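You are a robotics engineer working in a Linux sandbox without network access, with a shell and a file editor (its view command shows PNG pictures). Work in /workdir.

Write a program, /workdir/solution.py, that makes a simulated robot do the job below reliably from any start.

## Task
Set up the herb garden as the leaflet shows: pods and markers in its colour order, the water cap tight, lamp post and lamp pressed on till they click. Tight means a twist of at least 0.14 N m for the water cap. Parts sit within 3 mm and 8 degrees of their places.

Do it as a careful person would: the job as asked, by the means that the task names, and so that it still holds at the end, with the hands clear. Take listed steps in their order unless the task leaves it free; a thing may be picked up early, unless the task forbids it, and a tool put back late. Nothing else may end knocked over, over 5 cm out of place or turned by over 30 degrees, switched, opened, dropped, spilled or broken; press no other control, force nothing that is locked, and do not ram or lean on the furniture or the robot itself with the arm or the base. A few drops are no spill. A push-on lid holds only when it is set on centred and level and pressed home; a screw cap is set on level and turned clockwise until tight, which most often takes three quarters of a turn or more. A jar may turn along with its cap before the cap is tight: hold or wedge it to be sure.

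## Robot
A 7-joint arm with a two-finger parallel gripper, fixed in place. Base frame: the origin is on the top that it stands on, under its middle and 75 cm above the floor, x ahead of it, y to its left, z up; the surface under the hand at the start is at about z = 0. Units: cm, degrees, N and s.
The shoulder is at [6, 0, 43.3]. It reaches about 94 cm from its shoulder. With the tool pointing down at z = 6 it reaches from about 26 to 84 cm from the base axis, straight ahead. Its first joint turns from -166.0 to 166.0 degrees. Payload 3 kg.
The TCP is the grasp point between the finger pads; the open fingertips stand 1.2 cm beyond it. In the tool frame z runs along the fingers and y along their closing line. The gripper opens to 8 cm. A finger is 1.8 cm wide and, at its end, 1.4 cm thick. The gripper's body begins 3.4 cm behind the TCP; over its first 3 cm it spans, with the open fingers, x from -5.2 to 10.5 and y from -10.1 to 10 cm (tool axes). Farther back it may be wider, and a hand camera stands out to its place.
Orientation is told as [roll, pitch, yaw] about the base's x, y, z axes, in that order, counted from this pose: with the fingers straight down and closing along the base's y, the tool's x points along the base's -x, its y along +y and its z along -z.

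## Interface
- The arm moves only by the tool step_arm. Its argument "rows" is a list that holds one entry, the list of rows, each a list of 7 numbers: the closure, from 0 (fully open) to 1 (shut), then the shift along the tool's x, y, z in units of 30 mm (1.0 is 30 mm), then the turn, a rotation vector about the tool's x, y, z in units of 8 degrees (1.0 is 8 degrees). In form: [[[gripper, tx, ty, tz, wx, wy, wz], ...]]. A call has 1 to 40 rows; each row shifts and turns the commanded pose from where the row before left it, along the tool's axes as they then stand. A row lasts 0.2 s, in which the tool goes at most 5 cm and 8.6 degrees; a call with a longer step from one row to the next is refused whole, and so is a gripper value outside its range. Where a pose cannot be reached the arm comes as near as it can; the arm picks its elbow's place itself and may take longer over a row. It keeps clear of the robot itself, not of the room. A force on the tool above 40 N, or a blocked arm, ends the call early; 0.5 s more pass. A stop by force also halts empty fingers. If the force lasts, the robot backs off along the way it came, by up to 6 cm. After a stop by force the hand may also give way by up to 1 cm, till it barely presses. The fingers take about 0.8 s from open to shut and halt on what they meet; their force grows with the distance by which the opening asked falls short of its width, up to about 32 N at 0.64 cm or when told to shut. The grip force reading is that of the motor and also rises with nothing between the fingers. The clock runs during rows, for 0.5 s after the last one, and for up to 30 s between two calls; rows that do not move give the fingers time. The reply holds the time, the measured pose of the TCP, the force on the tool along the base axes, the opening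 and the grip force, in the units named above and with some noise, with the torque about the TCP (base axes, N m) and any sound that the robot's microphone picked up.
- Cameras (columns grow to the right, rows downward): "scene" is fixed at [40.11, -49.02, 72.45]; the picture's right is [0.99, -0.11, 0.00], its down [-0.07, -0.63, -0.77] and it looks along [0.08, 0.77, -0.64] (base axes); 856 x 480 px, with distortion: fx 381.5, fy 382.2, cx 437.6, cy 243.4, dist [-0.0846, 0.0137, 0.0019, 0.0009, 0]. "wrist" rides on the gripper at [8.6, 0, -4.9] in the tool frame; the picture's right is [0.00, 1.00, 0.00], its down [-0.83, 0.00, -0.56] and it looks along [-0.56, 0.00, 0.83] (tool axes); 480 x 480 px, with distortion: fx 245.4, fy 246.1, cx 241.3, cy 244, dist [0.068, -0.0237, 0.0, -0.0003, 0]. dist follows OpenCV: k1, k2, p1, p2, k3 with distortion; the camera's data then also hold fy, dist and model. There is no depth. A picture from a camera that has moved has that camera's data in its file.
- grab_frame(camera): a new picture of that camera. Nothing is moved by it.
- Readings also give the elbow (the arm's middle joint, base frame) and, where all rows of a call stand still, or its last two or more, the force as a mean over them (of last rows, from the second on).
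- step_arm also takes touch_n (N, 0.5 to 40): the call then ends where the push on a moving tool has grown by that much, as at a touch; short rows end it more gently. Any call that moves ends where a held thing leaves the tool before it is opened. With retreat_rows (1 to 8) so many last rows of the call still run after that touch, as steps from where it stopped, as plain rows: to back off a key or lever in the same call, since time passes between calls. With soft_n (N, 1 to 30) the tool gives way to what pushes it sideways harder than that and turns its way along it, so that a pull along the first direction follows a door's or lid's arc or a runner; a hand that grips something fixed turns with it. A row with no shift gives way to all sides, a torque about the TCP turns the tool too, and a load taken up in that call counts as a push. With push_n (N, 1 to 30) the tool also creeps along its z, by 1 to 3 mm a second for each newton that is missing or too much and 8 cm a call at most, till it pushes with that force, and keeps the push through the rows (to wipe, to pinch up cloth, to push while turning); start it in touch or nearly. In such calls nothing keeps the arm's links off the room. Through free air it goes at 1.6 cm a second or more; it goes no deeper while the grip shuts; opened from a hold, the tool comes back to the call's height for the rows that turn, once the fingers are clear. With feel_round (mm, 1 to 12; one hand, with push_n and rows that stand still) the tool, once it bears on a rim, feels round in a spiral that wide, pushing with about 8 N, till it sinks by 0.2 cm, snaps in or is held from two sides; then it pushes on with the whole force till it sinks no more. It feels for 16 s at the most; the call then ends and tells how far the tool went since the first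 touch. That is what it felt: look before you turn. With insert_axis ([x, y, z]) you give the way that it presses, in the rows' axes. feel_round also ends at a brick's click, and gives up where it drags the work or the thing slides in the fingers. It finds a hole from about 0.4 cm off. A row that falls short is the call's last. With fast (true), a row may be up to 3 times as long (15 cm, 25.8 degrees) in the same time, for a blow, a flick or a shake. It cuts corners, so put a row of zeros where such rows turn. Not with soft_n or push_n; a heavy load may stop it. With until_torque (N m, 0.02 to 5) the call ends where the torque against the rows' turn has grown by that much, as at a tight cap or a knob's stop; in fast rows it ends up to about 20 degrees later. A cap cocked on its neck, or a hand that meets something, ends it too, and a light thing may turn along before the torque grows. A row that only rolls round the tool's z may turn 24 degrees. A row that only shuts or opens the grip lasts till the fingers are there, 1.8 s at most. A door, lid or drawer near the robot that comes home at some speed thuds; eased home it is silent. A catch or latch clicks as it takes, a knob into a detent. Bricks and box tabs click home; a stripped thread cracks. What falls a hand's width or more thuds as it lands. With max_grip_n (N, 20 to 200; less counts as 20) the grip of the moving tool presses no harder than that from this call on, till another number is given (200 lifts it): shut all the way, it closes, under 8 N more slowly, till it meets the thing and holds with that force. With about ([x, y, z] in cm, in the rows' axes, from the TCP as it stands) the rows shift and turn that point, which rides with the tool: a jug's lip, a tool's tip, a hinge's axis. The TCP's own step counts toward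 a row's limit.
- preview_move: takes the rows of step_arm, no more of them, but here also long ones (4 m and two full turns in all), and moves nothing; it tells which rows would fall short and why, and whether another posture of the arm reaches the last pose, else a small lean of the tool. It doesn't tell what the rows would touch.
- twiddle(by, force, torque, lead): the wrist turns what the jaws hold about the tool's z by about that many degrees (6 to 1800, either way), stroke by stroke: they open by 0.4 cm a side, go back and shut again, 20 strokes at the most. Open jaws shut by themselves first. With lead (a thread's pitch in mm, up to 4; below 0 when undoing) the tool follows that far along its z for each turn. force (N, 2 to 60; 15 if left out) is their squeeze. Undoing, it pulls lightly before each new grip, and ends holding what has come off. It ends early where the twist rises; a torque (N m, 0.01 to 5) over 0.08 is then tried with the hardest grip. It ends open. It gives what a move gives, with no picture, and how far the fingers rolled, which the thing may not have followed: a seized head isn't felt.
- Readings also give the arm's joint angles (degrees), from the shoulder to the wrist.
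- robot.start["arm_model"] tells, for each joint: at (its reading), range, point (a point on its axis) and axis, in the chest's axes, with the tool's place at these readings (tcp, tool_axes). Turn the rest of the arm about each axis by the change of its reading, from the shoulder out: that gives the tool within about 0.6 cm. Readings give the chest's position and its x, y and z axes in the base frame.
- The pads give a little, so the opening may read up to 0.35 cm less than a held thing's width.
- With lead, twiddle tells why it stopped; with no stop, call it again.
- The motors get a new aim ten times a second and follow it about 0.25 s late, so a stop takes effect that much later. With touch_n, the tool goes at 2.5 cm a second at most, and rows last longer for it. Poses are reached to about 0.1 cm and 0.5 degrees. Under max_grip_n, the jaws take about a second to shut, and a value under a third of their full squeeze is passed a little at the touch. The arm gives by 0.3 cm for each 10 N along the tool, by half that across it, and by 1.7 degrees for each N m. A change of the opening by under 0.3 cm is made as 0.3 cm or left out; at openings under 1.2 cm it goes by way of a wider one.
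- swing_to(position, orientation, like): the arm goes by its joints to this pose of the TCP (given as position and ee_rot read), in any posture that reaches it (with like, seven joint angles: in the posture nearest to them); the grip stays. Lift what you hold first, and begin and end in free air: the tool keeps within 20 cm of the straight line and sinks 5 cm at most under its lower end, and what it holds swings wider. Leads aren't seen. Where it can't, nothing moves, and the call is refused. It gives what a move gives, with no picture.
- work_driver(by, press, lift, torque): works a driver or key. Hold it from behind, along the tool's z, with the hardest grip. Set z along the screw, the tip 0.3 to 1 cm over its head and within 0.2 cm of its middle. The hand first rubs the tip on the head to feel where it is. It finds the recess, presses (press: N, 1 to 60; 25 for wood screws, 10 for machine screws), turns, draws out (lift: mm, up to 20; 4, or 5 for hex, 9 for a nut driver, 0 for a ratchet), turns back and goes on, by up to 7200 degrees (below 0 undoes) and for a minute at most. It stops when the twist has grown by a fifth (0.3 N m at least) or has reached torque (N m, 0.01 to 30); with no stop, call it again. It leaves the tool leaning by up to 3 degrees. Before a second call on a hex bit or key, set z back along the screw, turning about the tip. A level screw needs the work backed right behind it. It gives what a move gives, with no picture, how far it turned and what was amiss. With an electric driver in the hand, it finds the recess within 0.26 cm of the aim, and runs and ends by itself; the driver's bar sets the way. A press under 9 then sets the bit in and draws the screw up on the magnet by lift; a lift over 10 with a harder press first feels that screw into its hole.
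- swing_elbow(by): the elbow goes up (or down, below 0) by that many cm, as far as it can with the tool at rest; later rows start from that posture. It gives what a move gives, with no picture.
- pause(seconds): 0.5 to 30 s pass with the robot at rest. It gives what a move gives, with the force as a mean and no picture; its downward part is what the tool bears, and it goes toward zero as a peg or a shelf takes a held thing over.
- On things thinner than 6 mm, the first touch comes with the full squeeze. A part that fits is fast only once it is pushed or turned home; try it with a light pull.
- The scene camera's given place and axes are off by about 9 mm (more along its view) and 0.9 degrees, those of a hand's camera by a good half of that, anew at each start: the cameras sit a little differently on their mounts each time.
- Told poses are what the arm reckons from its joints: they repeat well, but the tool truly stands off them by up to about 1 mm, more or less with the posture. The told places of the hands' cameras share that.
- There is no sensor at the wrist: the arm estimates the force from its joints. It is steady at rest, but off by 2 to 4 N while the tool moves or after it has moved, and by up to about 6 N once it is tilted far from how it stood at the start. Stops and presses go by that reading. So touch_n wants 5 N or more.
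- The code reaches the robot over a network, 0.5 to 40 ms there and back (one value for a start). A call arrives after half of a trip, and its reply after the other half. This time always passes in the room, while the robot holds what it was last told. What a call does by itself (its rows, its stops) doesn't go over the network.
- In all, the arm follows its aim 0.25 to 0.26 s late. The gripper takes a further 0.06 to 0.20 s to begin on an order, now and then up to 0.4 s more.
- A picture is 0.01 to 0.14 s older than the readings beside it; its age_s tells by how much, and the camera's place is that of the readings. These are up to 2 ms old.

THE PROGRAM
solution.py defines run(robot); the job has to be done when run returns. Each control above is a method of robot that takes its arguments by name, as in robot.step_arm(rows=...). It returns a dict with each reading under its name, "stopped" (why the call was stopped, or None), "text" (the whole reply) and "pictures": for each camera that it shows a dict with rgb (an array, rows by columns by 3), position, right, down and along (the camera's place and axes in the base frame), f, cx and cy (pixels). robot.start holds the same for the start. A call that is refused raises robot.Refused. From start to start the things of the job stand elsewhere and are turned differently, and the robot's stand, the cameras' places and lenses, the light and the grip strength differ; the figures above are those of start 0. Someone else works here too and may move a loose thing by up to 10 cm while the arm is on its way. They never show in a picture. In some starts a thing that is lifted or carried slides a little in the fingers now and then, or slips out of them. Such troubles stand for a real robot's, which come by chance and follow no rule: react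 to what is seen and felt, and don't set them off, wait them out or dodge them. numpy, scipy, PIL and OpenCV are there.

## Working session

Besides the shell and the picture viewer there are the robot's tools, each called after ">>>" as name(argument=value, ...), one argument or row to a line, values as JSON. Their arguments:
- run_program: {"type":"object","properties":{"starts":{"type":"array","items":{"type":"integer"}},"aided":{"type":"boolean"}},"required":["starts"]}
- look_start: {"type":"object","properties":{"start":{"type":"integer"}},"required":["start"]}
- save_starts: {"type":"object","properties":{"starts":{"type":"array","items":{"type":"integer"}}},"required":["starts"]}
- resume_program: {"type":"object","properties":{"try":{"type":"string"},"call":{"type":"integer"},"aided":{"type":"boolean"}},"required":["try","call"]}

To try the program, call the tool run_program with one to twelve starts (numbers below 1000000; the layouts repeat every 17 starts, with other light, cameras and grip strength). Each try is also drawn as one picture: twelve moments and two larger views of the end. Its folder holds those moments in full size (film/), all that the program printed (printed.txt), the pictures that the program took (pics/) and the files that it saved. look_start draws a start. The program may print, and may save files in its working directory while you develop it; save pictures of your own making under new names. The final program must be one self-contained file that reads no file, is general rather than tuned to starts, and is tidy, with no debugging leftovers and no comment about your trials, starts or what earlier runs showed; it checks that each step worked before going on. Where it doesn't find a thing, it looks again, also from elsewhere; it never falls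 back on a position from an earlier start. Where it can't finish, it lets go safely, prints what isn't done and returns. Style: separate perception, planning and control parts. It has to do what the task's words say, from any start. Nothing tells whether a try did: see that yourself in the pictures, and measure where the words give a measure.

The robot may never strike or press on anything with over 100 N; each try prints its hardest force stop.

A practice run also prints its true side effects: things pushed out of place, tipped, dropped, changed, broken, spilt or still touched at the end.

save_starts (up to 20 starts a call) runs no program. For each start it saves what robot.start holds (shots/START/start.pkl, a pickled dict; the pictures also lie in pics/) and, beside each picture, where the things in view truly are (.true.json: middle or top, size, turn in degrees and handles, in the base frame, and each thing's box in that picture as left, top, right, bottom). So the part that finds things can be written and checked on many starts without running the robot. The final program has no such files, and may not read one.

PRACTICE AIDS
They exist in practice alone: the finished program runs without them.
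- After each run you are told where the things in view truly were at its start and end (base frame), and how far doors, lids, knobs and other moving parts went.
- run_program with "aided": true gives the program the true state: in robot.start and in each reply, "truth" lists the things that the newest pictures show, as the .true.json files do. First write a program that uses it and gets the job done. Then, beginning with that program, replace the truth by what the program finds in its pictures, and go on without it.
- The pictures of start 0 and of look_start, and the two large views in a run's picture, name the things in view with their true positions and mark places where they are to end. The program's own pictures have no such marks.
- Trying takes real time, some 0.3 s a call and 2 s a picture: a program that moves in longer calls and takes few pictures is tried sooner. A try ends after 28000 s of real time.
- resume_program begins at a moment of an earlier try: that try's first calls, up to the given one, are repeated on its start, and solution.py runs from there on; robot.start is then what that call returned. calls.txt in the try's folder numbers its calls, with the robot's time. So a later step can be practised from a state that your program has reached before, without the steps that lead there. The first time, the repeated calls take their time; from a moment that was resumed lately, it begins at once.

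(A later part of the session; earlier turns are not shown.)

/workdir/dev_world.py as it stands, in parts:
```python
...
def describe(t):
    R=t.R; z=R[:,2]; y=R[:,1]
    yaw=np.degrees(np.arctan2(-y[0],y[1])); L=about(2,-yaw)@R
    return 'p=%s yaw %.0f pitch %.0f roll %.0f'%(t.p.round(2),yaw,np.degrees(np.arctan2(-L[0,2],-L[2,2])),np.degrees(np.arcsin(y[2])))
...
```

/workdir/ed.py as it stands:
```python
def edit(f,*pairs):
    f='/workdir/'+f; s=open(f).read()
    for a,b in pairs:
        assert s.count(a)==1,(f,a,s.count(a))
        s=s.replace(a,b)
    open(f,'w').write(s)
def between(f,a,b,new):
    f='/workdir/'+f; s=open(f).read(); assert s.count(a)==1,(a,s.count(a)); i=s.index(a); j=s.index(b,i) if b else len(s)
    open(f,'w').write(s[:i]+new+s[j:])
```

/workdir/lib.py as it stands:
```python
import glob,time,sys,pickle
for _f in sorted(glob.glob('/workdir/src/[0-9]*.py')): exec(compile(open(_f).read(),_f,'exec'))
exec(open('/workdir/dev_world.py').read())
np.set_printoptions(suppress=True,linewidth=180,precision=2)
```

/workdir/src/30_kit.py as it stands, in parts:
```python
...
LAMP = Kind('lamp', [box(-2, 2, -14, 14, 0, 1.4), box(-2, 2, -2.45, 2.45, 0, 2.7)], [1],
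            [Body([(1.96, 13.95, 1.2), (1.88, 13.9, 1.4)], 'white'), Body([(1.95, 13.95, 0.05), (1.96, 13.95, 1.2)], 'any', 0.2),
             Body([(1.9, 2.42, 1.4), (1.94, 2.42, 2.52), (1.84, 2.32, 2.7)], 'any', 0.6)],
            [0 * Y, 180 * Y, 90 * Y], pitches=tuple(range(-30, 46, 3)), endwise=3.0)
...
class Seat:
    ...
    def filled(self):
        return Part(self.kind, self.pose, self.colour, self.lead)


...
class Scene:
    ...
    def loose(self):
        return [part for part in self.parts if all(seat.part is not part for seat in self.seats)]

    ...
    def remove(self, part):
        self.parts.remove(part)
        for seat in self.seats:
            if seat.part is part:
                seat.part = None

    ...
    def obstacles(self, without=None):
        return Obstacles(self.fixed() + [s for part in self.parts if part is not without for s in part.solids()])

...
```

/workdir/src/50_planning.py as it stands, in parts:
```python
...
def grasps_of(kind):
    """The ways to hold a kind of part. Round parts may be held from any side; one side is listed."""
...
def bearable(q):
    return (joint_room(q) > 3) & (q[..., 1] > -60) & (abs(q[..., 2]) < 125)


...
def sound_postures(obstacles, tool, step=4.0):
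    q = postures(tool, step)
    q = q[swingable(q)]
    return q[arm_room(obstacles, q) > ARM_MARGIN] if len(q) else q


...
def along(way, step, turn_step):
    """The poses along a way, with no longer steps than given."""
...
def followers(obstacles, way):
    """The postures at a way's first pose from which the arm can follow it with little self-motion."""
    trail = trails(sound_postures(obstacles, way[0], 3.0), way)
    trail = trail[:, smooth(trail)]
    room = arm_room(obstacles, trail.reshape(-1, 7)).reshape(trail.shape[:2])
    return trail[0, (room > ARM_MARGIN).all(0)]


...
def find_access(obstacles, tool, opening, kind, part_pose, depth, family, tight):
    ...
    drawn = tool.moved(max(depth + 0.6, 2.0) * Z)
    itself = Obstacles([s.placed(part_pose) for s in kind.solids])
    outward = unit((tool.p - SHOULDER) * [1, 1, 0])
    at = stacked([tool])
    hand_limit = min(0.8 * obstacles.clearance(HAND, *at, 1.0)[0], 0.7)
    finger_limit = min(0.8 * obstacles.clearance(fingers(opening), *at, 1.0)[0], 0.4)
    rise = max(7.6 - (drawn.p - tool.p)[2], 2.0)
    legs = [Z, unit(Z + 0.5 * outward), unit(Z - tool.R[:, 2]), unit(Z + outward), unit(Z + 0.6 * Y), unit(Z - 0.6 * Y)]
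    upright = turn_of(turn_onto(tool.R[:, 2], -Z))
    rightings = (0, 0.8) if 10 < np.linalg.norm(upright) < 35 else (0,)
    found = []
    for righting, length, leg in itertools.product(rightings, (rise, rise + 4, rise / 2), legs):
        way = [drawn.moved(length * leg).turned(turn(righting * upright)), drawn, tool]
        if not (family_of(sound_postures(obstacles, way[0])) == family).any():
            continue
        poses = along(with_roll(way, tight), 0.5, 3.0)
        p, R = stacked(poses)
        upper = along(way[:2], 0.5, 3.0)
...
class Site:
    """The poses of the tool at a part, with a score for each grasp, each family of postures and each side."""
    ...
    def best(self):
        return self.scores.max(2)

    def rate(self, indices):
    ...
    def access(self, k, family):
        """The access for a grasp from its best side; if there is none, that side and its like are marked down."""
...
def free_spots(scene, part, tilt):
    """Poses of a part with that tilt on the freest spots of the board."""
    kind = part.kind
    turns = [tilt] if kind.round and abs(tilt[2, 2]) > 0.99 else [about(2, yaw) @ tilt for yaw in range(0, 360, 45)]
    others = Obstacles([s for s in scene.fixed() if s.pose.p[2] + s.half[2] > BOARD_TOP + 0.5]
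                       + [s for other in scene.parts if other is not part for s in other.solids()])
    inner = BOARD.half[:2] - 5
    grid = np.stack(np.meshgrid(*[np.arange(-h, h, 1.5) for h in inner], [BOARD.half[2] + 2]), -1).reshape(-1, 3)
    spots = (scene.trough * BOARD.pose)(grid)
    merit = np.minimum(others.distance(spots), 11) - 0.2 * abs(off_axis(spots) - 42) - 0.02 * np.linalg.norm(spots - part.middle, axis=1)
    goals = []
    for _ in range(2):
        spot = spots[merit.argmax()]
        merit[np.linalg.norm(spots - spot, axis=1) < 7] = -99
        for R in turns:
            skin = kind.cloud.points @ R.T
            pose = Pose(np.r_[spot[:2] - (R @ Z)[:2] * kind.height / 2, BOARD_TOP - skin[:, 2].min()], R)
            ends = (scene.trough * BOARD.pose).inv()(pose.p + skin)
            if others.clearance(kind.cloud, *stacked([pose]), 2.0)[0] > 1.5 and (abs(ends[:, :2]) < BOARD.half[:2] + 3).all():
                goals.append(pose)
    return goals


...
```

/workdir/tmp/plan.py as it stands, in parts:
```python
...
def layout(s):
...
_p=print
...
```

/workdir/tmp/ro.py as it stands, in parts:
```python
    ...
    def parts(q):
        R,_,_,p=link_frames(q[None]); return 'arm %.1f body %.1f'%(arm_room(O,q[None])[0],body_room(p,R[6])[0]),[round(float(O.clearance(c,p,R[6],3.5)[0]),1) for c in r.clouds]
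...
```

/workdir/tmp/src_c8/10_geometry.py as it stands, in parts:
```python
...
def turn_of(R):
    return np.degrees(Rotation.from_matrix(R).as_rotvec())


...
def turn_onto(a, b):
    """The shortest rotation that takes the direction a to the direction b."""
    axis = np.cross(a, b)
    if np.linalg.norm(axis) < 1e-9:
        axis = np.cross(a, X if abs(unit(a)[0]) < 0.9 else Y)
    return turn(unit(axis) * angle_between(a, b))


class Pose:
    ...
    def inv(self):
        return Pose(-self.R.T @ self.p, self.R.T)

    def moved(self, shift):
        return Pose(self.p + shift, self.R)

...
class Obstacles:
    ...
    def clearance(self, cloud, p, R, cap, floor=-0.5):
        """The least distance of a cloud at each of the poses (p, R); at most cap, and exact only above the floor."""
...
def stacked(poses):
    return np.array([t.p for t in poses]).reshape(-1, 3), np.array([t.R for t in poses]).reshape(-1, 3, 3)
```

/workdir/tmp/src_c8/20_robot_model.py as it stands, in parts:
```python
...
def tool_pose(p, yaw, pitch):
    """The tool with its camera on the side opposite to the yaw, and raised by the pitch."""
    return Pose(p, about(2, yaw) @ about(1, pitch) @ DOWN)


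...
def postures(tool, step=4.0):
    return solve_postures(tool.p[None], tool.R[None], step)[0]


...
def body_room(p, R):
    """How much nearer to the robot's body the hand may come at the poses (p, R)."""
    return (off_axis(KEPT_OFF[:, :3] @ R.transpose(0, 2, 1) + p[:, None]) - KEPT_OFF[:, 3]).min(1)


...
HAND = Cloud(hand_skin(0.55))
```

```bash
cd /workdir; cat tmp/plan.py; cat src/20_robot_model.py; S=2 timeout 560 python3 tmp/lamp.py 1
```

```text
exec(open('lib.py').read())
import json,os
def layout(s):
    dy=5*(s in (4,5,6,8,12,13)); sc=known_scene([],dy); T={}
    fs=glob.glob('shots/%d/pics/*.true.json'%s); ts=[t for f in fs for t in json.load(open(f))['things']]
    for d in glob.glob('runs/021_start*')+['runs/020_start6','runs/020_start11']:
        if int(d.split('start')[1])%17==s: ts+=[t for l in pickle.load(open(d+'/log.pkl','rb')) for t in l['truth'] or []]
    for t in ts:
        k={'net pot':POT,'seed pod':POD,'pod dome':DOME}.get(t['name'])
        if k and all(np.linalg.norm(np.array(t['centre'])-p.middle)>1.5 for p in sc.parts):
            R=np.eye(3)
            if t['tilt']>45: R=about(2,(t['yaw']-90)%180+180 if k is DOME else (t['yaw'])%180+90)@about(1,t['tilt'])
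            sc.parts.append(Part(k,Pose(np.array(t['centre'])-R[:,2]*k.height/2,R),COLOURS[sum(p.kind is POD for p in sc.parts)%4] if k is POD else ''))
    f='tmp/parts_%d.pkl'%s
    if os.path.exists(f):
        for n,c,d,p,R in pickle.load(open(f,'rb')):
            for q in sc.parts:
                if q.kind.name==n and not q.upright and np.linalg.norm(q.middle-p-R[:,2]*q.kind.height/2)<1:
                    if q.kind is DOME and R[1,2]>0: continue
                    q.pose=Pose(q.middle-R[:,2]*q.kind.height/2,R)
    sc.steps=steps_of(sc.trough,COLOURS); return sc
_p=print
VERB=os.environ.get('V')
def print(*a):
    if VERB: _p(*a)
for s in map(int,os.environ['S'].split()):
    sc=layout(s); out=[]; t0=time.time()
    A=int(os.environ.get('A',0))
    for step in sc.steps[:A]:
        for x in step:
            p=next((p for p in sc.loose() if (p.kind,p.colour)==(x.kind,x.colour)),None)
            if p: sc.parts.remove(p)
            x.part=x.filled(); sc.parts.append(x.part)
    for step in sc.steps[int(os.environ.get('A',0)):int(os.environ.get('B',9))]:
        for _ in range(12):
            seats=[x for x in step if not x.part]
            if not seats: break
            if not any((p.kind,p.colour)==(x.kind,x.colour) for p in sc.loose() for x in seats): out.append('(no %s)'%seats[0].kind.name); break
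            t=time.time(); m=plan_move(sc,seats,[])
            if not m: out.append('NOPLAN '+seats[0].kind.name); break
            if VERB: tell(sc,m.part,m.transfer)
            out.append('%s%s%s %.0f%s'%(str(m.part)[:3],'' if m.part.upright else '_','' if m.seat else '>st',m.transfer.score,' %.0fs'%(time.time()-t) if time.time()-t>5 else ''))
            m.part.pose=m.transfer.place.goal; m.part.depth=m.lead; m.part.parkings+=1
            if m.seat: m.seat.part=m.part
    _p(s,'%.0fs'%(time.time()-t0),', '.join(out),flush=True)

# ======================================================================================
# The robot's model: kinematics and shape
# ======================================================================================

DOWN = np.diag([-1.0, 1.0, -1.0])           # the tool's axes at orientation [0, 0, 0]
SHOULDER = np.array([6.0, 0.0, 43.3])
UPPER_ARM = np.array([8.25, 0.0, 31.6])
FOREARM = np.array([-8.25, 0.0, 38.4])
WRIST = np.array([-8.8, 0.0, 20.7])
JOINT_RANGE = np.array([[-164, 164], [-99, 99], [-164, 164], [6, 174], [-164, 164], [-33, 179], [-209, 119.0]])
CAMERA = Pose((8.6, 0, -4.9), np.array([[0, 1, 0], [-0.826, 0, -0.5636], [-0.5636, 0, 0.826]]).T)
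PAD_MIDDLE, PAD_HALF, TIP = 0.4, 0.8, 1.2   # along the tool's z
FULL_OPENING = 8.0
STAND = [box(-22, 14.7, -13.1, 21.8, 6.6, 10.3), cylinder(10, 0, 7, 4, 0), box(-10, 7, -10, 10, 10, 14),
         cylinder(7.1, 10, 50, 6, 0), cylinder(3.6, 10, 120, -18.5, 14.5)]

FOREARM_BALLS = np.array([[0, 0, -33, 7], [0, 0, -26, 6.5], [0, 0, -20, 6.3], [0, 4, -16, 5.5],
                          [0, 8, -11, 4.5], [0, 8, -5, 4.7], [0, 7, 0, 5.5]])
WRIST_BALLS = np.array([[0, -1, 0, 5.8], [-4.4, 0, 0, 5.5], [-8.8, 0, -3.5, 5.3]])
# Points of the hand (tool frame), and how far the arm's own control keeps them from its first axis.
KEPT_OFF = np.array([[8.7, 0, -5.9, 11.9], [-4.1, 0, -6.2, 11.15], [0, 7.5, -6.5, 11.5], [0, -7.5, -6.5, 11.5],
                     [0, 0, -6.5, 11.5], [0, 0, -13, 12.5], [0, -6, -12.5, 11.5]])


def link_frames(q):
    """The links' axes, the elbow, the wrist and the TCP at the joint angles q (rows of seven)."""
    q = np.asarray(q, float)
    R = [about(2, q[..., 0])]
    for k in range(1, 7):
        R.append(R[-1] @ about(1 if k % 2 else 2, q[..., k]))
    elbow = SHOULDER + R[2] @ UPPER_ARM
    wrist = elbow + R[3] @ FOREARM
    return R, elbow, wrist, wrist + R[5] @ WRIST


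def tool_at(q):
    R, _, _, tcp = link_frames(q)
    return Pose(tcp, R[6])


def tool_pose(p, yaw, pitch):
    """The tool with its camera on the side opposite to the yaw, and raised by the pitch."""
    return Pose(p, about(2, yaw) @ about(1, pitch) @ DOWN)


def solve_postures(p, R, step):
    """The joint angles that reach the poses (p, R), sampled along the last joint; and the pose of each."""
    samples = np.arange(JOINT_RANGE[6, 0] + 1, JOINT_RANGE[6, 1], step)
    index, q7 = np.repeat(np.arange(len(p)), len(samples)), np.tile(samples, len(p))
    R6 = R[index] @ about(2, -q7)
    reach = p[index] - R6 @ WRIST - SHOULDER
    a, b = np.linalg.norm(UPPER_ARM), np.linalg.norm(FOREARM)
    bend = ((reach ** 2).sum(1) - a * a - b * b) / (2 * a * b)
    q4 = np.degrees(np.arccos(np.clip(bend, -1, 1)) + np.arctan2(UPPER_ARM[0], UPPER_ARM[2])
                    - np.arctan2(FOREARM[0], FOREARM[2]))
    in4 = UPPER_ARM @ about(1, q4) + FOREARM
    in6 = np.einsum('nij,ni->nj', R6, reach)
    slant = in4[:, 2] / np.hypot(in6[:, 0], in6[:, 2])
    solvable = (abs(bend) < 1) & (abs(slant) < 1)
    index, q4, q7, R6, reach, in4, in6, slant = (v[solvable] for v in (index, q4, q7, R6, reach, in4, in6, slant))
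    found = []
    for flip in (1, -1):
        q6 = np.degrees(flip * np.arccos(slant) - np.arctan2(in6[:, 0], in6[:, 2]))
        q6 = (q6 + 107) % 360 - 107
        R5 = R6 @ about(1, -q6)
        in5 = np.einsum('nij,ni->nj', R5, reach) * np.sign(in4[:, :1])
        q5 = np.degrees(np.arctan2(-in5[:, 1], in5[:, 0]))
        R3 = R5 @ about(2, -q5) @ about(1, -q4)
        for lean in (1, -1):
            q1 = np.degrees(np.arctan2(lean * R3[:, 1, 2], lean * R3[:, 0, 2]))
            q2 = lean * np.degrees(np.arccos(np.clip(R3[:, 2, 2], -1, 1)))
            q3 = np.degrees(np.arctan2(lean * R3[:, 2, 1], -lean * R3[:, 2, 0]))
            found.append(np.c_[q1, q2, q3, q4, q5, q6, q7])
    found = np.vstack(found)
    inside = joint_room(found) > 0
    return found[inside], np.tile(index, 4)[inside]


def postures(tool, step=4.0):
    return solve_postures(tool.p[None], tool.R[None], step)[0]


def family_of(q):
    """0 for the usual wrist, 1 or 2 for one that is turned over either way, -1 for one near the singularity between."""
    roll, bend = q[..., 4], q[..., 5]
    usual = abs(roll) < 62 + 1.3 * np.clip(bend, 0, 45)
    return np.where(usual, 0, np.where(roll > 122, 1, np.where(roll < -122, 2, -1)))


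def joint_room(q):
    return np.minimum(q - JOINT_RANGE[:, 0], JOINT_RANGE[:, 1] - q).min(-1)


def arm_balls(q):
    """Centres (postures by balls) and radii of balls that enclose the forearm and the wrist."""
    R, _, wrist, _ = link_frames(q)
    centres = [balls[:, :3] @ R[k].transpose(0, 2, 1) + wrist[:, None]
               for k, balls in ((4, FOREARM_BALLS), (5, WRIST_BALLS))]
    return np.concatenate(centres, 1), np.r_[FOREARM_BALLS[:, 3], WRIST_BALLS[:, 3]]


def off_axis(points):
    return np.hypot(points[..., 0] - SHOULDER[0], points[..., 1] - SHOULDER[1])


def body_room(p, R):
    """How much nearer to the robot's body the hand may come at the poses (p, R)."""
    return (off_axis(KEPT_OFF[:, :3] @ R.transpose(0, 2, 1) + p[:, None]) - KEPT_OFF[:, 3]).min(1)


def hand_skin(step):
    camera = Solid(Pose((8.65, 0, -5.95), CAMERA.R), np.array([1.35, 1.35, 1.35]))
    stalk = Solid(Pose((4.9, 0, -7.7), about(1, -22)), np.array([2.7, 0.6, 0.6]))
    return np.vstack([
        loft_skin([(-1.9, 1.9, -9.5, 9.5, -3.4), (-2.15, 2.15, -10.1, 10.1, -5), (-2.8, 2.8, -10.3, 10.1, -10.3)], step),
        box(-5.2, -2.5, -1.5, 1.5, -8.0, -4.5).skin(step), camera.skin(step), stalk.skin(step),
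        lathe_skin([(3.2, -9), (3.2, -10), (4.4, -11.2), (4.4, -15.5)], step),
        lathe_skin([(4.8, -16), (5.0, -22)], 2 * step),
        box(-3.2, 3.2, -9.3, -3, -15, -10.5).skin(1.5 * step), box(-1, 1, 4, 10, -11.8, -10).skin(step)])


def finger_skin(opening, step=0.3):
    y = opening / 2
    finger = loft_skin([(-0.9, 0.9, y, y + 1.4, TIP), (-0.9, 0.9, y, y + 1.4, -0.5),
                        (-1.05, 1.05, y + 0.7, y + 2.5, -2.2), (-1.2, 1.2, y + 1.0, y + 2.5, -3.4)], step)
    return np.vstack([finger, finger * [1, -1, 1]])


def hand_solids(opening):
    """What of the hand stands in the camera's way."""
    y = opening / 2
    finger = [(-0.9, 0.9, y, y + 1.4, -0.9, TIP), (-1.05, 1.05, y + 0.3, y + 2.0, -1.9, -0.5), (-1.2, 1.2, y + 0.7, y + 2.5, -3.4, -1.6)]
    return [box(x0, x1, *sorted((side * y0, side * y1)), z0, z1) for x0, x1, y0, y1, z0, z1 in finger
            for side in (1, -1)] + [box(-2.1, 2.1, -10, 10, -10, -3.3)]


HAND = Cloud(hand_skin(0.55))
layout 2 lamp [24.36  8.7   1.2 ] trough [36.01 15.78  8.8 ]
   st -8.2 w 4.9 p=[25.22  8.7   4.7 ] yaw -0 pitch -0 roll 0 [0.  0.  5.6] [  29.   18.    7.  158.  150.   -4. -115.] -> [20.2 39.8  4.7] route 2 4+0s
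   seat 0.5 w 3.9999999999999996 p=[19.31 39.93  3.5 ] yaw 90 pitch -0 roll 0 [0.  0.  5.6] [125.  35. -41. 143.  68.  24. -67.] -> [40.6 19.9 23.1] straight 0 0+0s
layout 4 lamp [24.47 13.7   1.2 ] trough [36.27 20.52  8.8 ]
   st -9.6 w 4.900000000000001 p=[24.18 13.7   4.4 ] yaw 180 pitch 27 roll 0 [0.  2.9 4.8] [ 106.   26.  -46.  161. -153.   13.   38.] -> [ 46.6 -12.2   4.4] route 4 1+0s
   seat 0.4 w 3.9999999999999996 p=[ 46.42 -12.48   4.1 ] yaw -0 pitch -3 roll 0 [0.  0.  5.6] [-74.  36.  43. 143. -74.  23.  35.] -> [40.9 24.4 23.7] route None 0+1s
layout 2 lamp [24.52  2.    1.2 ] trough [36.2  15.56  8.8 ]
   NOPLAN
layout 2 lamp [24.52 -1.    1.2 ] trough [35.72 15.7   8.8 ]
   NOPLAN
layout 2 lamp [24.42  5.    1.2 ] trough [35.9  15.72  8.8 ]
   st -8.0 w 4.900000000000001 p=[24.42  5.    4.4 ] yaw 180 pitch 6 roll 0 [0.  0.  2.8] [ -16.   23.   16.  164. -153.   13.  -28.] -> [19.2 39.7  4.4] straight -0 1+0s
   seat 0.5 w 3.9999999999999996 p=[19.2  39.86  3.5 ] yaw 90 pitch -0 roll 0 [0.  0.  5.6] [ 14.  37.  45. 142. -71.  27.  32.] -> [40.5 19.9 23.1] straight -0 0+0s
layout 2 lamp [24.46 12.    1.2 ] trough [35.97 15.45  8.8 ]
   st -8.3 w 4.900000000000001 p=[24.17 12.    4.7 ] yaw 180 pitch 24 roll 0 [0.  0.  5.6] [  31.   16.   -7.  160. -151.    0.   -4.] -> [19.  39.5  4.7] route 2 2+0s
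   seat 0.5 w 3.9999999999999996 p=[19.27 39.6   3.5 ] yaw 90 pitch -0 roll 0 [0.  0.  5.6] [ 14.  37.  45. 143. -72.  27.  32.] -> [40.6 19.6 23.1] straight -0 0+0s
layout 2 lamp [24.6 18.   1.2] trough [35.82 15.5   8.8 ]
   st -5.8 w 4.900000000000001 p=[24.6 18.   4.4] yaw 180 pitch 30 roll 0 [0.  0.  5.6] [ 116.   28.  -52.  160. -149.   11.   38.] -> [19.1 39.5  4.4] straight -0 1+0s
   seat 0.5 w 3.9999999999999996 p=[19.12 39.65  3.5 ] yaw 90 pitch -0 roll 0 [0.  0.  5.6] [ 15.  37.  44. 143. -71.  26.  32.] -> [40.4 19.7 23.1] straight 0 0+0s
layout 4 lamp [24.69  4.    1.2 ] trough [35.87 20.59  8.8 ]
   st -12.0 w 4.9 p=[26.14  4.    4.7 ] yaw -0 pitch -0 roll 0 [0.  2.9 4.8] [  27.   20.    4.  158.  146.   -3. -115.] -> [ 46.2 -13.9   4.7] route None 1+0s
   seat 0.4 w 3.9999999999999996 p=[ 46.02 -12.41   4.1 ] yaw -0 pitch -3 roll 0 [0.  0.  5.6] [-73.  35.  42. 144. -73.  22.  35.] -> [40.5 24.4 23.7] route 3 0+1s
layout 4 lamp [24.52  9.    1.2 ] trough [36.28 20.69  8.8 ]
   st -10.5 w 4.9 p=[25.38  9.    4.7 ] yaw -0 pitch -0 roll 0 [0.  0.  5.6] [  29.   18.    7.  158.  148.   -4. -112.] -> [ 46.6 -13.2   4.7] route None 1+0s
   seat 0.4 w 3.9999999999999996 p=[ 46.43 -12.31   4.1 ] yaw -0 pitch -3 roll 0 [0.  0.  5.6] [-73.  35.  43. 143. -73.  22.  35.] -> [40.9 24.5 23.7] route None 0+1s
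layout 4 lamp [24.69 22.    1.2 ] trough [35.87 20.46  8.8 ]
   st -8.6 w 4.900000000000001 p=[24.98 22.    4.4 ] yaw 180 pitch 30 roll 0 [0.  0.  5.6] [ 103.   22.  -45.  158. -129.   14.   11.] -> [ 46.2 -12.8   4.4] route 3 1+0s
   seat 0.4 w 3.9999999999999996 p=[ 46.02 -12.54   4.1 ] yaw -0 pitch -3 roll 0 [0.  0.  5.6] [-74.  35.  43. 144. -74.  22.  35.] -> [40.5 24.3 23.7] route 3 0+1s
```

```bash
cd /workdir; cat > tmp/lamp2.py <<'E'
exec(open('tmp/plan.py').read().split("for s in map")[0])
def prep(s,y,x=24.5):
    sc=layout(s)
    for step in sc.steps[:7]:
        for x_ in step:
            p=next((p for p in sc.loose() if (p.kind,p.colour)==(x_.kind,x_.colour)),None)
            if p: sc.parts.remove(p)
            x_.part=x_.filled(); sc.parts.append(x_.part)
    sc.parts=[p for p in sc.parts if p.kind is LAMP or p not in sc.loose()]
    lamp=next(p for p in sc.parts if p.kind is LAMP); lamp.pose=Pose((x,y,1.2))
    return sc,lamp
if __name__=='__main__' and len(sys.argv)>1:
  for y in map(float,sys.argv[1:]):
    sc,lamp=prep(2,y)
    G=grasps_of(LAMP); ob=sc.obstacles(lamp)
    site=Site(ob,LAMP,[lamp.pose],0,G,[]); site.rate(np.arange(len(G)))
    b=site.best(); m=np.array([g.merit for g in G]); tot=b.max(1)+m
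    _p('y',y,len(G),np.isfinite(tot).sum())
    for k in np.argsort(-tot)[:6]:
        if np.isfinite(tot[k]):
            a=site.access(k,b[k].argmax())
            _p('  ',describe(lamp.pose*G[k].pose),'merit %.1f'%m[k],b[k].round(1),a is not None)
E
S=2 timeout 500 python3 tmp/lamp2.py 4 3 2 1 0 -1
```

```text
y 4.0 10460 76
   p=[26.23  4.    4.7 ] yaw -0 pitch -0 roll 0 merit -4.2 [-7.5 -4.7 -5.2] True
   p=[23.06  4.    4.7 ] yaw 180 pitch 12 roll 0 merit -3.4 [-inf -5.5 -5.6] False
   p=[23.06  4.    4.4 ] yaw 180 pitch 12 roll 0 merit -3.1 [-inf -5.8 -5.8] False
   p=[23.06  4.    4.1 ] yaw 180 pitch 12 roll 0 merit -3.1 [-inf -5.9 -5.9] False
   p=[23.34  4.    4.7 ] yaw 180 pitch 12 roll 0 merit -3.1 [-inf -5.9 -6. ] False
   p=[23.92  4.    4.1 ] yaw 180 pitch 15 roll 0 merit -2.3 [-inf -6.8 -6.7] False
y 3.0 10460 31
   p=[26.23  3.    4.7 ] yaw -0 pitch -0 roll 0 merit -4.2 [-inf -5.9 -6.5] True
   p=[23.06  3.    4.7 ] yaw 180 pitch 12 roll 0 merit -3.4 [-inf -6.8 -6.8] False
   p=[23.06  3.    4.4 ] yaw 180 pitch 12 roll 0 merit -3.1 [-inf -7.2 -7.2] False
   p=[23.63  3.    4.1 ] yaw 180 pitch 15 roll 0 merit -2.5 [-inf -7.9 -7.9] False
   p=[23.06  3.    4.1 ] yaw 180 pitch 12 roll 0 merit -3.1 [-inf -7.4 -7.4] False
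   p=[22.77  3.    4.1 ] yaw 180 pitch 12 roll 0 merit -3.5 [-inf -7.  -7.1] False
y 2.0 10460 14
   p=[23.06  2.    4.7 ] yaw 180 pitch 12 roll 0 merit -3.4 [-inf -7.1 -7.1] False
   p=[23.06  2.    4.4 ] yaw 180 pitch 12 roll 0 merit -3.1 [-inf -7.5 -7.6] False
   p=[23.06  2.    4.1 ] yaw 180 pitch 12 roll 0 merit -3.1 [-inf -7.8 -7.9] False
   p=[22.77  2.    4.1 ] yaw 180 pitch 12 roll 0 merit -3.5 [-inf -8.2 -8.3] False
   p=[22.48  2.    4.4 ] yaw 180 pitch 9 roll 0 merit -4.4 [-inf -7.4 -7.4] False
   p=[22.48  2.    4.1 ] yaw 180 pitch 9 roll 0 merit -4.0 [-inf -7.8 -7.9] False
y 1.0 10460 12
   p=[23.06  1.    4.7 ] yaw 180 pitch 12 roll 0 merit -3.4 [-inf -7.4 -inf] False
   p=[23.06  1.    4.4 ] yaw 180 pitch 12 roll 0 merit -3.1 [-inf -7.7 -7.8] False
   p=[23.06  1.    4.1 ] yaw 180 pitch 12 roll 0 merit -3.1 [-inf  -8.  -8.] False
   p=[22.77  1.    4.7 ] yaw 180 pitch 9 roll 0 merit -4.1 [-inf -7.9 -7.9] False
   p=[22.48  1.    4.4 ] yaw 180 pitch 9 roll 0 merit -4.4 [-inf -7.6 -7.6] False
   p=[22.48  1.    4.1 ] yaw 180 pitch 9 roll 0 merit -4.0 [-inf -8.1 -8.1] False
y 0.0 10460 12
   p=[23.06  0.    4.4 ] yaw 180 pitch 12 roll 0 merit -3.1 [-inf -7.7 -7.8] False
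   p=[23.06  0.    4.7 ] yaw 180 pitch 12 roll 0 merit -3.4 [-inf -7.7 -inf] False
   p=[23.06  0.    4.1 ] yaw 180 pitch 12 roll 0 merit -3.1 [-inf -8.  -8.1] False
   p=[22.77  0.    4.7 ] yaw 180 pitch 9 roll 0 merit -4.1 [-inf -7.9 -8. ] False
   p=[22.48  0.    4.1 ] yaw 180 pitch 9 roll 0 merit -4.0 [-inf -8.3 -8.2] False
   p=[22.48  0.    4.4 ] yaw 180 pitch 9 roll 0 merit -4.4 [-inf -7.8 -7.7] False
y -1.0 10460 17
   p=[23.06 -1.    4.1 ] yaw 180 pitch 12 roll 0 merit -3.1 [-inf -7.2 -7.3] False
   p=[23.06 -1.    4.4 ] yaw 180 pitch 12 roll 0 merit -3.1 [-inf -7.2 -7.3] False
   p=[23.34 -1.    4.7 ] yaw 180 pitch 12 roll 0 merit -3.1 [-inf -7.5 -7.4] False
   p=[23.34 -1.    4.4 ] yaw 180 pitch 12 roll 0 merit -2.8 [-inf -7.8 -7.8] False
   p=[23.06 -1.    4.7 ] yaw 180 pitch 12 roll 0 merit -3.4 [-inf -7.3 -7.3] False
   p=[22.77 -1.    4.4 ] yaw 180 pitch 9 roll 0 merit -3.6 [-inf -7.6 -7.5] False
```

```bash
cd /workdir; sed -n 305,322p src/50_planning.py; cat src/10_geometry.py
```

```text
            p, R = np.einsum('sij,gj->gsi', sR, gp) + sp, sR[None] @ gR[:, None]
            p, R = p.reshape(-1, 3), R.reshape(-1, 3, 3)
            ease = ease_of(self.obstacles, p, R, opening)
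            if self.tight is not None:
                ease = np.minimum(ease, ease_of(self.obstacles, p + 0.5 * Z, wedge_roll(self.tight) @ R, opening))
            scores = np.repeat((ease - awkwardness(p, R, self.banned))[:, None], 3, 1)
            fit = np.isfinite(scores[:, 0])
            scores[fit] -= strain_of(p[fit] + max(self.depth + 2.0, 5.0) * Z, R[fit])
            self.scores[ks] = scores.reshape(len(ks), -1, 3).transpose(0, 2, 1) - self.handicaps

    def access(self, k, family):
        """The access for a grasp from its best side; if there is none, that side and its like are marked down."""
        side = self.scores[k, family].argmax()
        if (k, family, side) not in self.accesses:
            grasp, pose = self.grasps[k], self.part_poses[side]
            self.accesses[k, family, side] = find_access(self.obstacles, pose * grasp.pose, grasp.opening,
                                                         self.kind, pose, self.depth, family, self.tight)
        if self.accesses[k, family, side] is None:

# ======================================================================================
# Geometry
# ======================================================================================

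X, Y, Z = np.eye(3)


def unit(v):
    v = np.asarray(v, float)
    return v / np.maximum(np.linalg.norm(v, axis=-1, keepdims=True), 1e-12)


def about(axis, degrees):
    """Rotation matrices about the coordinate axis 0, 1 or 2."""
    a = np.radians(np.asarray(degrees, float))
    i, j = (axis + 1) % 3, (axis + 2) % 3
    R = np.zeros(a.shape + (3, 3))
    R[..., axis, axis] = 1
    R[..., i, i] = R[..., j, j] = np.cos(a)
    R[..., j, i] = np.sin(a)
    R[..., i, j] = -np.sin(a)
    return R


def turn(vector):
    """Rotation matrix of a rotation vector in degrees."""
    return Rotation.from_rotvec(np.radians(vector)).as_matrix()


def turn_of(R):
    return np.degrees(Rotation.from_matrix(R).as_rotvec())


def angle_between(a, b):
    return np.degrees(np.arccos(np.clip(np.dot(unit(a), unit(b)), -1, 1)))


def turn_onto(a, b):
    """The shortest rotation that takes the direction a to the direction b."""
    axis = np.cross(a, b)
    if np.linalg.norm(axis) < 1e-9:
        axis = np.cross(a, X if abs(unit(a)[0]) < 0.9 else Y)
    return turn(unit(axis) * angle_between(a, b))


class Pose:
    def __init__(self, p=(0, 0, 0), R=None):
        self.p = np.array(p, float)
        self.R = np.eye(3) if R is None else np.array(R, float)

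    def __mul__(self, other):
        return Pose(self.p + self.R @ other.p, self.R @ other.R)

    def __call__(self, points):
        return np.asarray(points, float) @ self.R.T + self.p

    def inv(self):
        return Pose(-self.R.T @ self.p, self.R.T)

    def moved(self, shift):
        return Pose(self.p + shift, self.R)

    def turned(self, R, centre=None):
        centre = self.p if centre is None else centre
        return Pose(centre + R @ (self.p - centre), R @ self.R)

    def toward(self, other, share):
        return Pose(self.p + share * (other.p - self.p), turn(share * turn_of(other.R @ self.R.T)) @ self.R)

    def gap_to(self, other):
        return np.linalg.norm(other.p - self.p), np.linalg.norm(turn_of(self.R.T @ other.R))


@dataclass
class Solid:
    """A box, or a cylinder round its z, with half sizes and rounded edges."""
    pose: Pose
    half: np.ndarray
    round: bool = False
    fillet: float = 0.0

    def placed(self, pose):
        return Solid(pose * self.pose, self.half, self.round, self.fillet)

    def skin(self, step):
        hx, hy, hz = self.half
        if self.round:
            return self.pose(lathe_skin([(0, -hz), (hx, -hz), (hx, hz), (0, hz)], step))
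        return self.pose(loft_skin([(-hx, hx, -hy, hy, -hz), (-hx, hx, -hy, hy, hz)], step))


def box(x0, x1, y0, y1, z0, z1, fillet=0.0):
    low, high = np.array([x0, y0, z0], float), np.array([x1, y1, z1], float)
    return Solid(Pose((low + high) / 2), (high - low) / 2, False, fillet)


def cylinder(radius, z0, z1, x=0.0, y=0.0):
    return Solid(Pose((x, y, (z0 + z1) / 2)), np.array([radius, radius, (z1 - z0) / 2]), True)


def spaced(a, b, step):
    a, b = np.asarray(a, float), np.asarray(b, float)
    return np.linspace(a, b, int(np.ceil(np.max(np.abs(b - a)) / step - 1e-9)) + 1)


def loft_skin(sections, step):
    """Surface points of a body given by rectangles (x0, x1, y0, y1, z)."""
    layers = np.vstack([spaced(a, b, step) for a, b in zip(sections, sections[1:])])
    points = []
    for k, (x0, x1, y0, y1, z) in enumerate(layers):
        grid = np.stack(np.meshgrid(spaced(x0, x1, step), spaced(y0, y1, step), [z]), -1)[:, :, 0]
        if 0 < k < len(layers) - 1:
            grid = np.vstack([grid[0], grid[-1], grid[1:-1, 0], grid[1:-1, -1]])
        points.append(grid.reshape(-1, 3))
    return np.vstack(points)


def ring(radius, z, count):
    a = np.arange(count) * 2 * np.pi / count
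    return np.c_[radius * np.cos(a), radius * np.sin(a), np.full(count, float(z))]


def lathe_skin(profile, step):
    """Surface points of a body turned from a profile of (radius, z)."""
    line = np.vstack([spaced(a, b, step) for a, b in zip(profile, profile[1:])])
    return np.vstack([ring(r, z, int(np.ceil(2 * np.pi * r / step)) + 1) for r, z in line])


class Cloud:
    """Surface points in a tree of balls, so that far bunches can be skipped. Each ball's centre is one of the points."""
    FAN = 8

    def __init__(self, points):
        self.points = points
        depth = max(int(np.ceil(np.log(len(points) / 12) / np.log(self.FAN))), 1)
        size = int(np.ceil(len(points) / self.FAN ** depth))
        bunches = np.resize(points, (1, size * self.FAN ** depth, 3))
        while bunches.shape[1] > size:
            longest = np.ptp(bunches, axis=1).argmax(1)
            order = np.take_along_axis(bunches, longest[:, None, None], 2).argsort(1)
            bunches = np.take_along_axis(bunches, order, 1).reshape(2 * len(bunches), -1, 3)
        self.levels = []
        for count in [self.FAN ** k for k in range(depth + 1)] + [size * self.FAN ** depth]:
            bunches = bunches.reshape(count, -1, 3)
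            off_middle = np.linalg.norm(bunches - (bunches.min(1) + bunches.max(1))[:, None] / 2, axis=2)
            centres = bunches[np.arange(count), off_middle.argmin(1)]
            balls = np.c_[centres, np.linalg.norm(bunches - centres[:, None], axis=2).max(1)]
            parents = len(self.levels[-1]) * self.levels[-1].shape[2] if self.levels else 1
            self.levels.append(np.ascontiguousarray(balls.reshape(parents, -1, 4).transpose(0, 2, 1), np.float32))


class Obstacles:
    """Signed distances to a set of solids."""

    def __init__(self, solids):
        self.p = np.array([s.pose.p for s in solids]).reshape(-1, 3)
        self.R = np.array([s.pose.R for s in solids]).reshape(-1, 3, 3)
        self.fillet = np.array([s.fillet for s in solids], np.float32)
        self.half = np.array([s.half for s in solids], np.float32).reshape(-1, 3) - self.fillet[:, None]
        self.round = np.array([s.round for s in solids], bool)

    def distance_to(self, index, local):
        """Distances of the points local[i, :, j], given in the frame of the solid index[i], from that solid."""
        x, y, z = np.abs(local).transpose(1, 0, 2)
        rounds, half = self.round[index, None], self.half[index].T[:, :, None]
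        x, y, z = np.sqrt(x * x + rounds * y * y) - half[0], ~rounds * y - half[1], z - half[2]
        outside = np.sqrt(np.maximum(x, 0) ** 2 + np.maximum(y, 0) ** 2 + np.maximum(z, 0) ** 2)
        return outside + np.minimum(np.maximum(np.maximum(x, y), z), 0) - self.fillet[index, None]

    def distances(self, points):
        """Distances (solids by points)."""
        local = self.R.transpose(0, 2, 1) @ (np.reshape(points, (-1, 3)).T - self.p[:, :, None])
        return self.distance_to(np.arange(len(self.p)), local.astype(np.float32))

    def distance(self, points):
        points = np.asarray(points, float)
        return self.distances(points).min(0, initial=99.0).reshape(points.shape[:-1])

    def entry(self, eye, points, grow=0.0):
        """Where the rays from the eye through the points enter each solid (1 is at the point); infinite if they miss."""
        start, step = (eye - self.p)[:, None] @ self.R, (points - eye) @ self.R + 1e-9
        half = (self.half + self.fillet[:, None] + grow)[:, None]
        ends = (-half - start) / step, (half - start) / step
        near, far = np.minimum(*ends), np.maximum(*ends)
        o, d, radius = start[self.round, :, :2], step[self.round, :, :2], half[self.round, :, 0]
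        a, b = (d * d).sum(2), (o * d).sum(2)
        root = np.sqrt(np.maximum(b * b - a * ((o * o).sum(2) - radius ** 2), 0))
        near[self.round, :, 0], far[self.round, :, 0] = (-b - root) / a, (-b + root) / a
        near = np.maximum(np.maximum(near[..., 0], near[..., 1]), np.maximum(near[..., 2], 0))
        return np.where(near < np.minimum(np.minimum(far[..., 0], far[..., 1]), far[..., 2]), near, np.inf)

    def clearance(self, cloud, p, R, cap, floor=-0.5):
        """The least distance of a cloud at each of the poses (p, R); at most cap, and exact only above the floor."""
        least = np.full(len(p), cap, np.float32)
        root = cloud.levels[0].ravel()
        solid, pose = np.nonzero(self.distances(p + R @ root[:3]) < root[3] + cap)
        back = self.R[solid].transpose(0, 2, 1)
        axes, origins = (back @ R[pose]).astype(np.float32), (back @ (p[pose] - self.p[solid])[:, :, None]).astype(np.float32)
        pair, parent = np.arange(len(solid)), np.zeros(len(solid), int)
        for level in cloud.levels[1:]:
            balls = level[parent]
            distance = self.distance_to(solid[pair], axes[pair] @ balls[:, :3] + origins[pair])
            np.minimum.at(least, pose[pair], distance.min(1))
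            bound = least[pose[pair], None]
            near, child = np.nonzero((distance - balls[:, 3] < bound - 0.02) & (bound > floor))
            pair, parent = pair[near], parent[near] * level.shape[2] + child
        return least


def stacked(poses):
    return np.array([t.p for t in poses]).reshape(-1, 3), np.array([t.R for t in poses]).reshape(-1, 3, 3)
```

```bash
cd /workdir; cat > tmp/lamp3.py <<'E'
_a=list(__import__('sys').argv); __import__('sys').argv[1:]=[]
exec(open('tmp/lamp2.py').read())
for y in map(float,_a[1:]):
    sc,lamp=prep(2,y); ob=sc.obstacles(lamp)
    tool=tool_pose((23.06,y,4.4),180,12); held=tool.inv()*lamp.pose
    for leg in [(0,0,3),(0,0,5.6),(0,0,9.6),(0,0,14),(1,0,3),(2,0,5),(3,0,8),(5,0,8),(0,-5,3),(0,-9,4),(1,-9,4),(2,-9,4),(0,5,3),(0,9,4),(3,-12,6)]:
        t=tool.moved(np.array(leg)+2*Z); q=postures(t,3.); q=q[bearable(q)]
        at=stacked([t]); p,R=stacked(along([t,tool.moved(2*Z),tool],.5,3))
        _p(y,leg,'q4min',q[:,3].min().round() if len(q) else None,len(sound_postures(ob,t)),'hand %.1f way %.1f body %.1f load %.1f'%(ob.clearance(HAND,*at,3)[0],ob.clearance(HAND,p,R,3).min(),body_room(*at)[0],ob.clearance(LAMP.cloud,*stacked([t*held]),3)[0]), len(followers(ob,[t,tool.moved(2*Z),tool])))
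E
S=2 timeout 500 python3 tmp/lamp3.py 2 0
```

```text
2.0 (0, 0, 3) q4min 170.0 0 hand 0.7 way 0.4 body 0.8 load 3.0 0
2.0 (0, 0, 5.6) q4min None 0 hand 0.7 way 0.4 body 0.8 load 3.0 0
2.0 (0, 0, 9.6) q4min None 0 hand 0.7 way 0.4 body 0.8 load 3.0 0
2.0 (0, 0, 14) q4min None 0 hand 0.7 way 0.4 body 0.8 load 3.0 0
2.0 (1, 0, 3) q4min 169.0 0 hand 1.7 way 0.4 body 1.8 load 2.2 0
2.0 (2, 0, 5) q4min 168.0 0 hand 2.6 way 0.4 body 2.8 load 1.2 0
2.0 (3, 0, 8) q4min 168.0 0 hand 3.0 way 0.4 body 3.7 load 1.5 0
2.0 (5, 0, 8) q4min 165.0 0 hand 3.0 way 0.4 body 5.7 load 0.1 0
2.0 (0, -5, 3) q4min 170.0 0 hand 0.8 way 0.4 body 1.0 load 2.6 0
2.0 (0, -9, 4) q4min 168.0 0 hand 2.3 way 0.4 body 2.5 load 3.0 0
2.0 (1, -9, 4) q4min 166.0 0 hand 3.0 way 0.4 body 3.4 load 2.2 0
2.0 (2, -9, 4) q4min 165.0 0 hand 3.0 way 0.4 body 4.3 load 1.2 0
2.0 (0, 5, 3) q4min 167.0 0 hand 2.3 way 0.4 body 2.5 load 3.0 0
2.0 (0, 9, 4) q4min 164.0 4 hand 3.0 way 0.4 body 4.6 load 3.0 0
2.0 (3, -12, 6) q4min 162.0 12 hand 3.0 way 0.4 body 6.4 load 0.6 0
0.0 (0, 0, 3) q4min 170.0 0 hand 0.5 way 0.4 body 0.6 load 3.0 0
0.0 (0, 0, 5.6) q4min None 0 hand 0.5 way 0.4 body 0.6 load 3.0 0
0.0 (0, 0, 9.6) q4min None 0 hand 0.5 way 0.4 body 0.6 load 3.0 0
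0.0 (0, 0, 14) q4min None 0 hand 0.5 way 0.4 body 0.6 load 3.0 0
0.0 (1, 0, 3) q4min 169.0 0 hand 1.5 way 0.4 body 1.6 load 2.2 0
0.0 (2, 0, 5) q4min 168.0 0 hand 2.5 way 0.4 body 2.6 load 1.2 0
0.0 (3, 0, 8) q4min 168.0 0 hand 3.0 way 0.4 body 3.6 load 1.5 0
0.0 (5, 0, 8) q4min 165.0 0 hand 3.0 way 0.4 body 5.6 load 0.1 0
0.0 (0, -5, 3) q4min 169.0 0 hand 1.4 way 0.4 body 1.6 load 2.6 0
0.0 (0, -9, 4) q4min 166.0 0 hand 3.0 way 0.4 body 3.3 load 3.0 0
0.0 (1, -9, 4) q4min 165.0 0 hand 3.0 way 0.4 body 4.2 load 2.2 0
0.0 (2, -9, 4) q4min 163.0 7 hand 3.0 way 0.4 body 5.2 load 1.2 0
0.0 (0, 5, 3) q4min 169.0 0 hand 1.4 way 0.4 body 1.6 load 3.0 0
0.0 (0, 9, 4) q4min 166.0 0 hand 3.0 way 0.4 body 3.7 load 3.0 0
0.0 (3, -12, 6) q4min 160.0 19 hand 3.0 way 0.4 body 7.0 load 0.6 0
```

```bash
cd /workdir; python3 - <<'E'
exec(open('ed.py').read())
edit('src/50_planning.py',
("""    upright = turn_of(turn_onto(tool.R[:, 2], -Z))
    rightings""","""    legs += [0.35 * Z + 0.25 * outward + side * Y for side in (1.4, -1.4) if kind.long]
    upright = turn_of(turn_onto(tool.R[:, 2], -Z))
    rightings"""))
E
S=2 timeout 500 python3 tmp/lamp2.py 2 1 0 -1
```

```text
y 2.0 10460 14
   p=[23.06  2.    4.7 ] yaw 180 pitch 12 roll 0 merit -3.4 [-inf -7.1 -7.1] False
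   p=[23.06  2.    4.4 ] yaw 180 pitch 12 roll 0 merit -3.1 [-inf -7.5 -7.6] False
   p=[23.06  2.    4.1 ] yaw 180 pitch 12 roll 0 merit -3.1 [-inf -7.8 -7.9] False
   p=[22.77  2.    4.1 ] yaw 180 pitch 12 roll 0 merit -3.5 [-inf -8.2 -8.3] False
   p=[22.48  2.    4.4 ] yaw 180 pitch 9 roll 0 merit -4.4 [-inf -7.4 -7.4] False
   p=[22.48  2.    4.1 ] yaw 180 pitch 9 roll 0 merit -4.0 [-inf -7.8 -7.9] False
y 1.0 10460 12
   p=[23.06  1.    4.7 ] yaw 180 pitch 12 roll 0 merit -3.4 [-inf -7.4 -inf] False
   p=[23.06  1.    4.4 ] yaw 180 pitch 12 roll 0 merit -3.1 [-inf -7.7 -7.8] False
   p=[23.06  1.    4.1 ] yaw 180 pitch 12 roll 0 merit -3.1 [-inf  -8.  -8.] False
   p=[22.77  1.    4.7 ] yaw 180 pitch 9 roll 0 merit -4.1 [-inf -7.9 -7.9] False
   p=[22.48  1.    4.4 ] yaw 180 pitch 9 roll 0 merit -4.4 [-inf -7.6 -7.6] False
   p=[22.48  1.    4.1 ] yaw 180 pitch 9 roll 0 merit -4.0 [-inf -8.1 -8.1] False
y 0.0 10460 12
   p=[23.06  0.    4.4 ] yaw 180 pitch 12 roll 0 merit -3.1 [-inf -7.7 -7.8] False
   p=[23.06  0.    4.7 ] yaw 180 pitch 12 roll 0 merit -3.4 [-inf -7.7 -inf] False
   p=[23.06  0.    4.1 ] yaw 180 pitch 12 roll 0 merit -3.1 [-inf -8.  -8.1] False
   p=[22.77  0.    4.7 ] yaw 180 pitch 9 roll 0 merit -4.1 [-inf -7.9 -8. ] False
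   p=[22.48  0.    4.1 ] yaw 180 pitch 9 roll 0 merit -4.0 [-inf -8.3 -8.2] False
   p=[22.48  0.    4.4 ] yaw 180 pitch 9 roll 0 merit -4.4 [-inf -7.8 -7.7] False
y -1.0 10460 17
   p=[23.06 -1.    4.1 ] yaw 180 pitch 12 roll 0 merit -3.1 [-inf -7.2 -7.3] False
   p=[23.06 -1.    4.4 ] yaw 180 pitch 12 roll 0 merit -3.1 [-inf -7.2 -7.3] False
   p=[23.34 -1.    4.7 ] yaw 180 pitch 12 roll 0 merit -3.1 [-inf -7.5 -7.4] False
   p=[23.34 -1.    4.4 ] yaw 180 pitch 12 roll 0 merit -2.8 [-inf -7.8 -7.8] False
   p=[23.06 -1.    4.7 ] yaw 180 pitch 12 roll 0 merit -3.4 [-inf -7.3 -7.3] False
   p=[22.77 -1.    4.4 ] yaw 180 pitch 9 roll 0 merit -3.6 [-inf -7.6 -7.5] False
```

```bash
cd /workdir; python3 - <<'E'
exec(open('ed.py').read())
edit('src/50_planning.py',
("""    legs += [0.35 * Z + 0.25 * outward + side * Y for side in (1.4, -1.4) if kind.long]
""",""),
("""    goals = []
    for _ in range(2):
        spot =""","""    merit -= 3 * kind.long * (scene.trough.inv()(spots)[:, 0] * scene.trough.inv()(part.middle)[0] < 0)
    goals = []
    for _ in range(2):
        spot ="""),
('''"""Poses of a part with that tilt on the freest spots of the board."""''','''"""Poses of a part with that tilt on the freest spots of the board; for a long one rather on its own side of the trough."""'''))
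E
S=2 timeout 560 python3 tmp/lamp.py 2; ls runs/026_start106; grep -n "==" runs/026_start106/out.txt | tail -8; tail -3 runs/026_start106/calls.txt; python3 -c "import pyflakes" 
```

```text
layout 2 lamp [24.63  8.7   1.2 ] trough [35.86 15.52  8.8 ]
   st -13.9 w 4.900000000000001 p=[25.2  8.7  4.7] yaw 180 pitch 18 roll 0 [0.  0.  5.6] [  18.   16.   -3.  160. -152.    0.  -13.] -> [19.7 39.5  4.7] straight 3 11+0s
   seat 0.5 w 3.9999999999999996 p=[19.16 39.66  3.5 ] yaw 90 pitch -0 roll 0 [0.  0.  5.6] [ 14.  37.  45. 143. -71.  26.  32.] -> [40.5 19.7 23.1] straight 0 0+0s
layout 4 lamp [24.59 13.7   1.2 ] trough [35.76 20.64  8.8 ]
   seat -9.9 w 4.900000000000001 p=[24.59 13.7   4.4 ] yaw 180 pitch 30 roll 0 [0.  2.9 4.8] [ 112.   29.  -49.  161. -152.   14.   41.] -> [40.4 24.6 24. ] route 3 1+0s
layout 2 lamp [24.41  2.    1.2 ] trough [35.81 15.42  8.8 ]
   NOPLAN
layout 2 lamp [24.36 -1.    1.2 ] trough [36.09 15.62  8.8 ]
   st -14.9 w 6.278115820908609 p=[24.4  -1.95  3.45] yaw 50 pitch -0 roll 0 [0.  0.  5.6] [ -21.   20.    2.  162. -152.    1.   83.] -> [19.4 38.7  3.4] route None 6+0s
   seat 0.5 w 3.9999999999999996 p=[19.39 39.77  3.5 ] yaw 90 pitch -0 roll 0 [0.  0.  5.6] [124.  35. -41. 143.  68.  24. -67.] -> [40.7 19.8 23.1] straight 0 0+0s
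layout 2 lamp [24.47  5.    1.2 ] trough [35.96 15.67  8.8 ]
   st -8.0 w 4.900000000000001 p=[24.47  5.    4.4 ] yaw 180 pitch 6 roll 0 [0.  0.  2.8] [ -15.   23.   16.  164. -153.   13.  -28.] -> [19.3 39.7  4.4] straight 0 1+0s
   seat 0.5 w 3.9999999999999996 p=[19.26 39.81  3.5 ] yaw 90 pitch -0 roll 0 [0.  0.  5.6] [125.  35. -41. 143.  68.  24. -67.] -> [40.6 19.8 23.1] straight -0 0+0s
layout 2 lamp [24.57 12.    1.2 ] trough [36.08 15.79  8.8 ]
   st -8.2 w 4.9 p=[25.15 12.    4.7 ] yaw -0 pitch -0 roll 0 [0.  0.  5.6] [ 37.  18.  11. 159. 132.  -4. -85.] -> [20.  39.8  4.7] straight -0 2+0s
   seat 0.5 w 3.9999999999999996 p=[19.38 39.93  3.5 ] yaw 90 pitch -0 roll 0 [0.  0.  5.6] [125.  35. -41. 143.  68.  24. -67.] -> [40.7 19.9 23.1] straight 0 0+0s
layout 2 lamp [24.44 18.    1.2 ] trough [35.93 15.47  8.8 ]
   st -5.9 w 4.900000000000001 p=[24.44 18.    4.4 ] yaw 180 pitch 30 roll 0 [0.  0.  5.6] [ 118.   29.  -53.  160. -150.   10.   41.] -> [19.2 39.5  4.4] straight 0 1+0s
   seat 0.5 w 3.9999999999999996 p=[19.23 39.62  3.5 ] yaw 90 pitch -0 roll 0 [0.  0.  5.6] [ 14.  37.  45. 143. -72.  27.  32.] -> [40.5 19.6 23.1] straight -0 0+0s
layout 4 lamp [24.61  4.    1.2 ] trough [36.01 20.76  8.8 ]
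   NOPLAN
layout 4 lamp [24.49  9.    1.2 ] trough [35.89 20.77  8.8 ]
   NOPLAN
layout 4 lamp [24.34 22.    1.2 ] trough [36.12 20.44  8.8 ]
   seat -8.9 w 4.900000000000001 p=[24.05 22.    4.4 ] yaw 180 pitch 27 roll 0 [0.  0.  5.6] [ 114.   29.  -51.  155. -143.    5.   32.] -> [40.4 24.4 24. ] straight 0 1+0s
calls.txt
film
film.png
log.pk
out.txt
pics
printed.txt
solution.py
355:  == 766 s (real 1113) green marker [17.95 -0.76  3.4 ] station score -4.0 width 3.60
374:  == 820 s (real 1192) green marker [33.52  6.05 10.45] seat score -1.8 width 3.60
392:  == 865 s (real 1255) yellow marker [17.94 -5.75  3.4 ] station score -6.6 width 3.60
406:  == 910 s (real 1305) yellow marker [33.57  6.07 10.45] seat score -2.1 width 3.60
423:  == 955 s (real 1365) float gauge [ 22.43 -12.73   6.2 ] seat score -0.6 width 1.20
440:  == 1013 s (real 1442) water cap [17.46 16.26  2.1 ] seat score -5.0 width 3.60
471:  == 1167 s (real 1745) lamp post [17.45 24.78  9.6 ] seat score -0.3 width 1.50
499:  == 1241 s (real 1855) lamp [24.35 13.74  2.5 ] seat score -6.3 width 4.90
937 1651.7 s grab_frame
938 1653.0 s swing_to
939 1653.0 s grab_frameTraceback (most recent call last):
  File "<string>", line 1, in <module>
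    import pyflakes
ModuleNotFoundError: No module named 'pyflakes'
```

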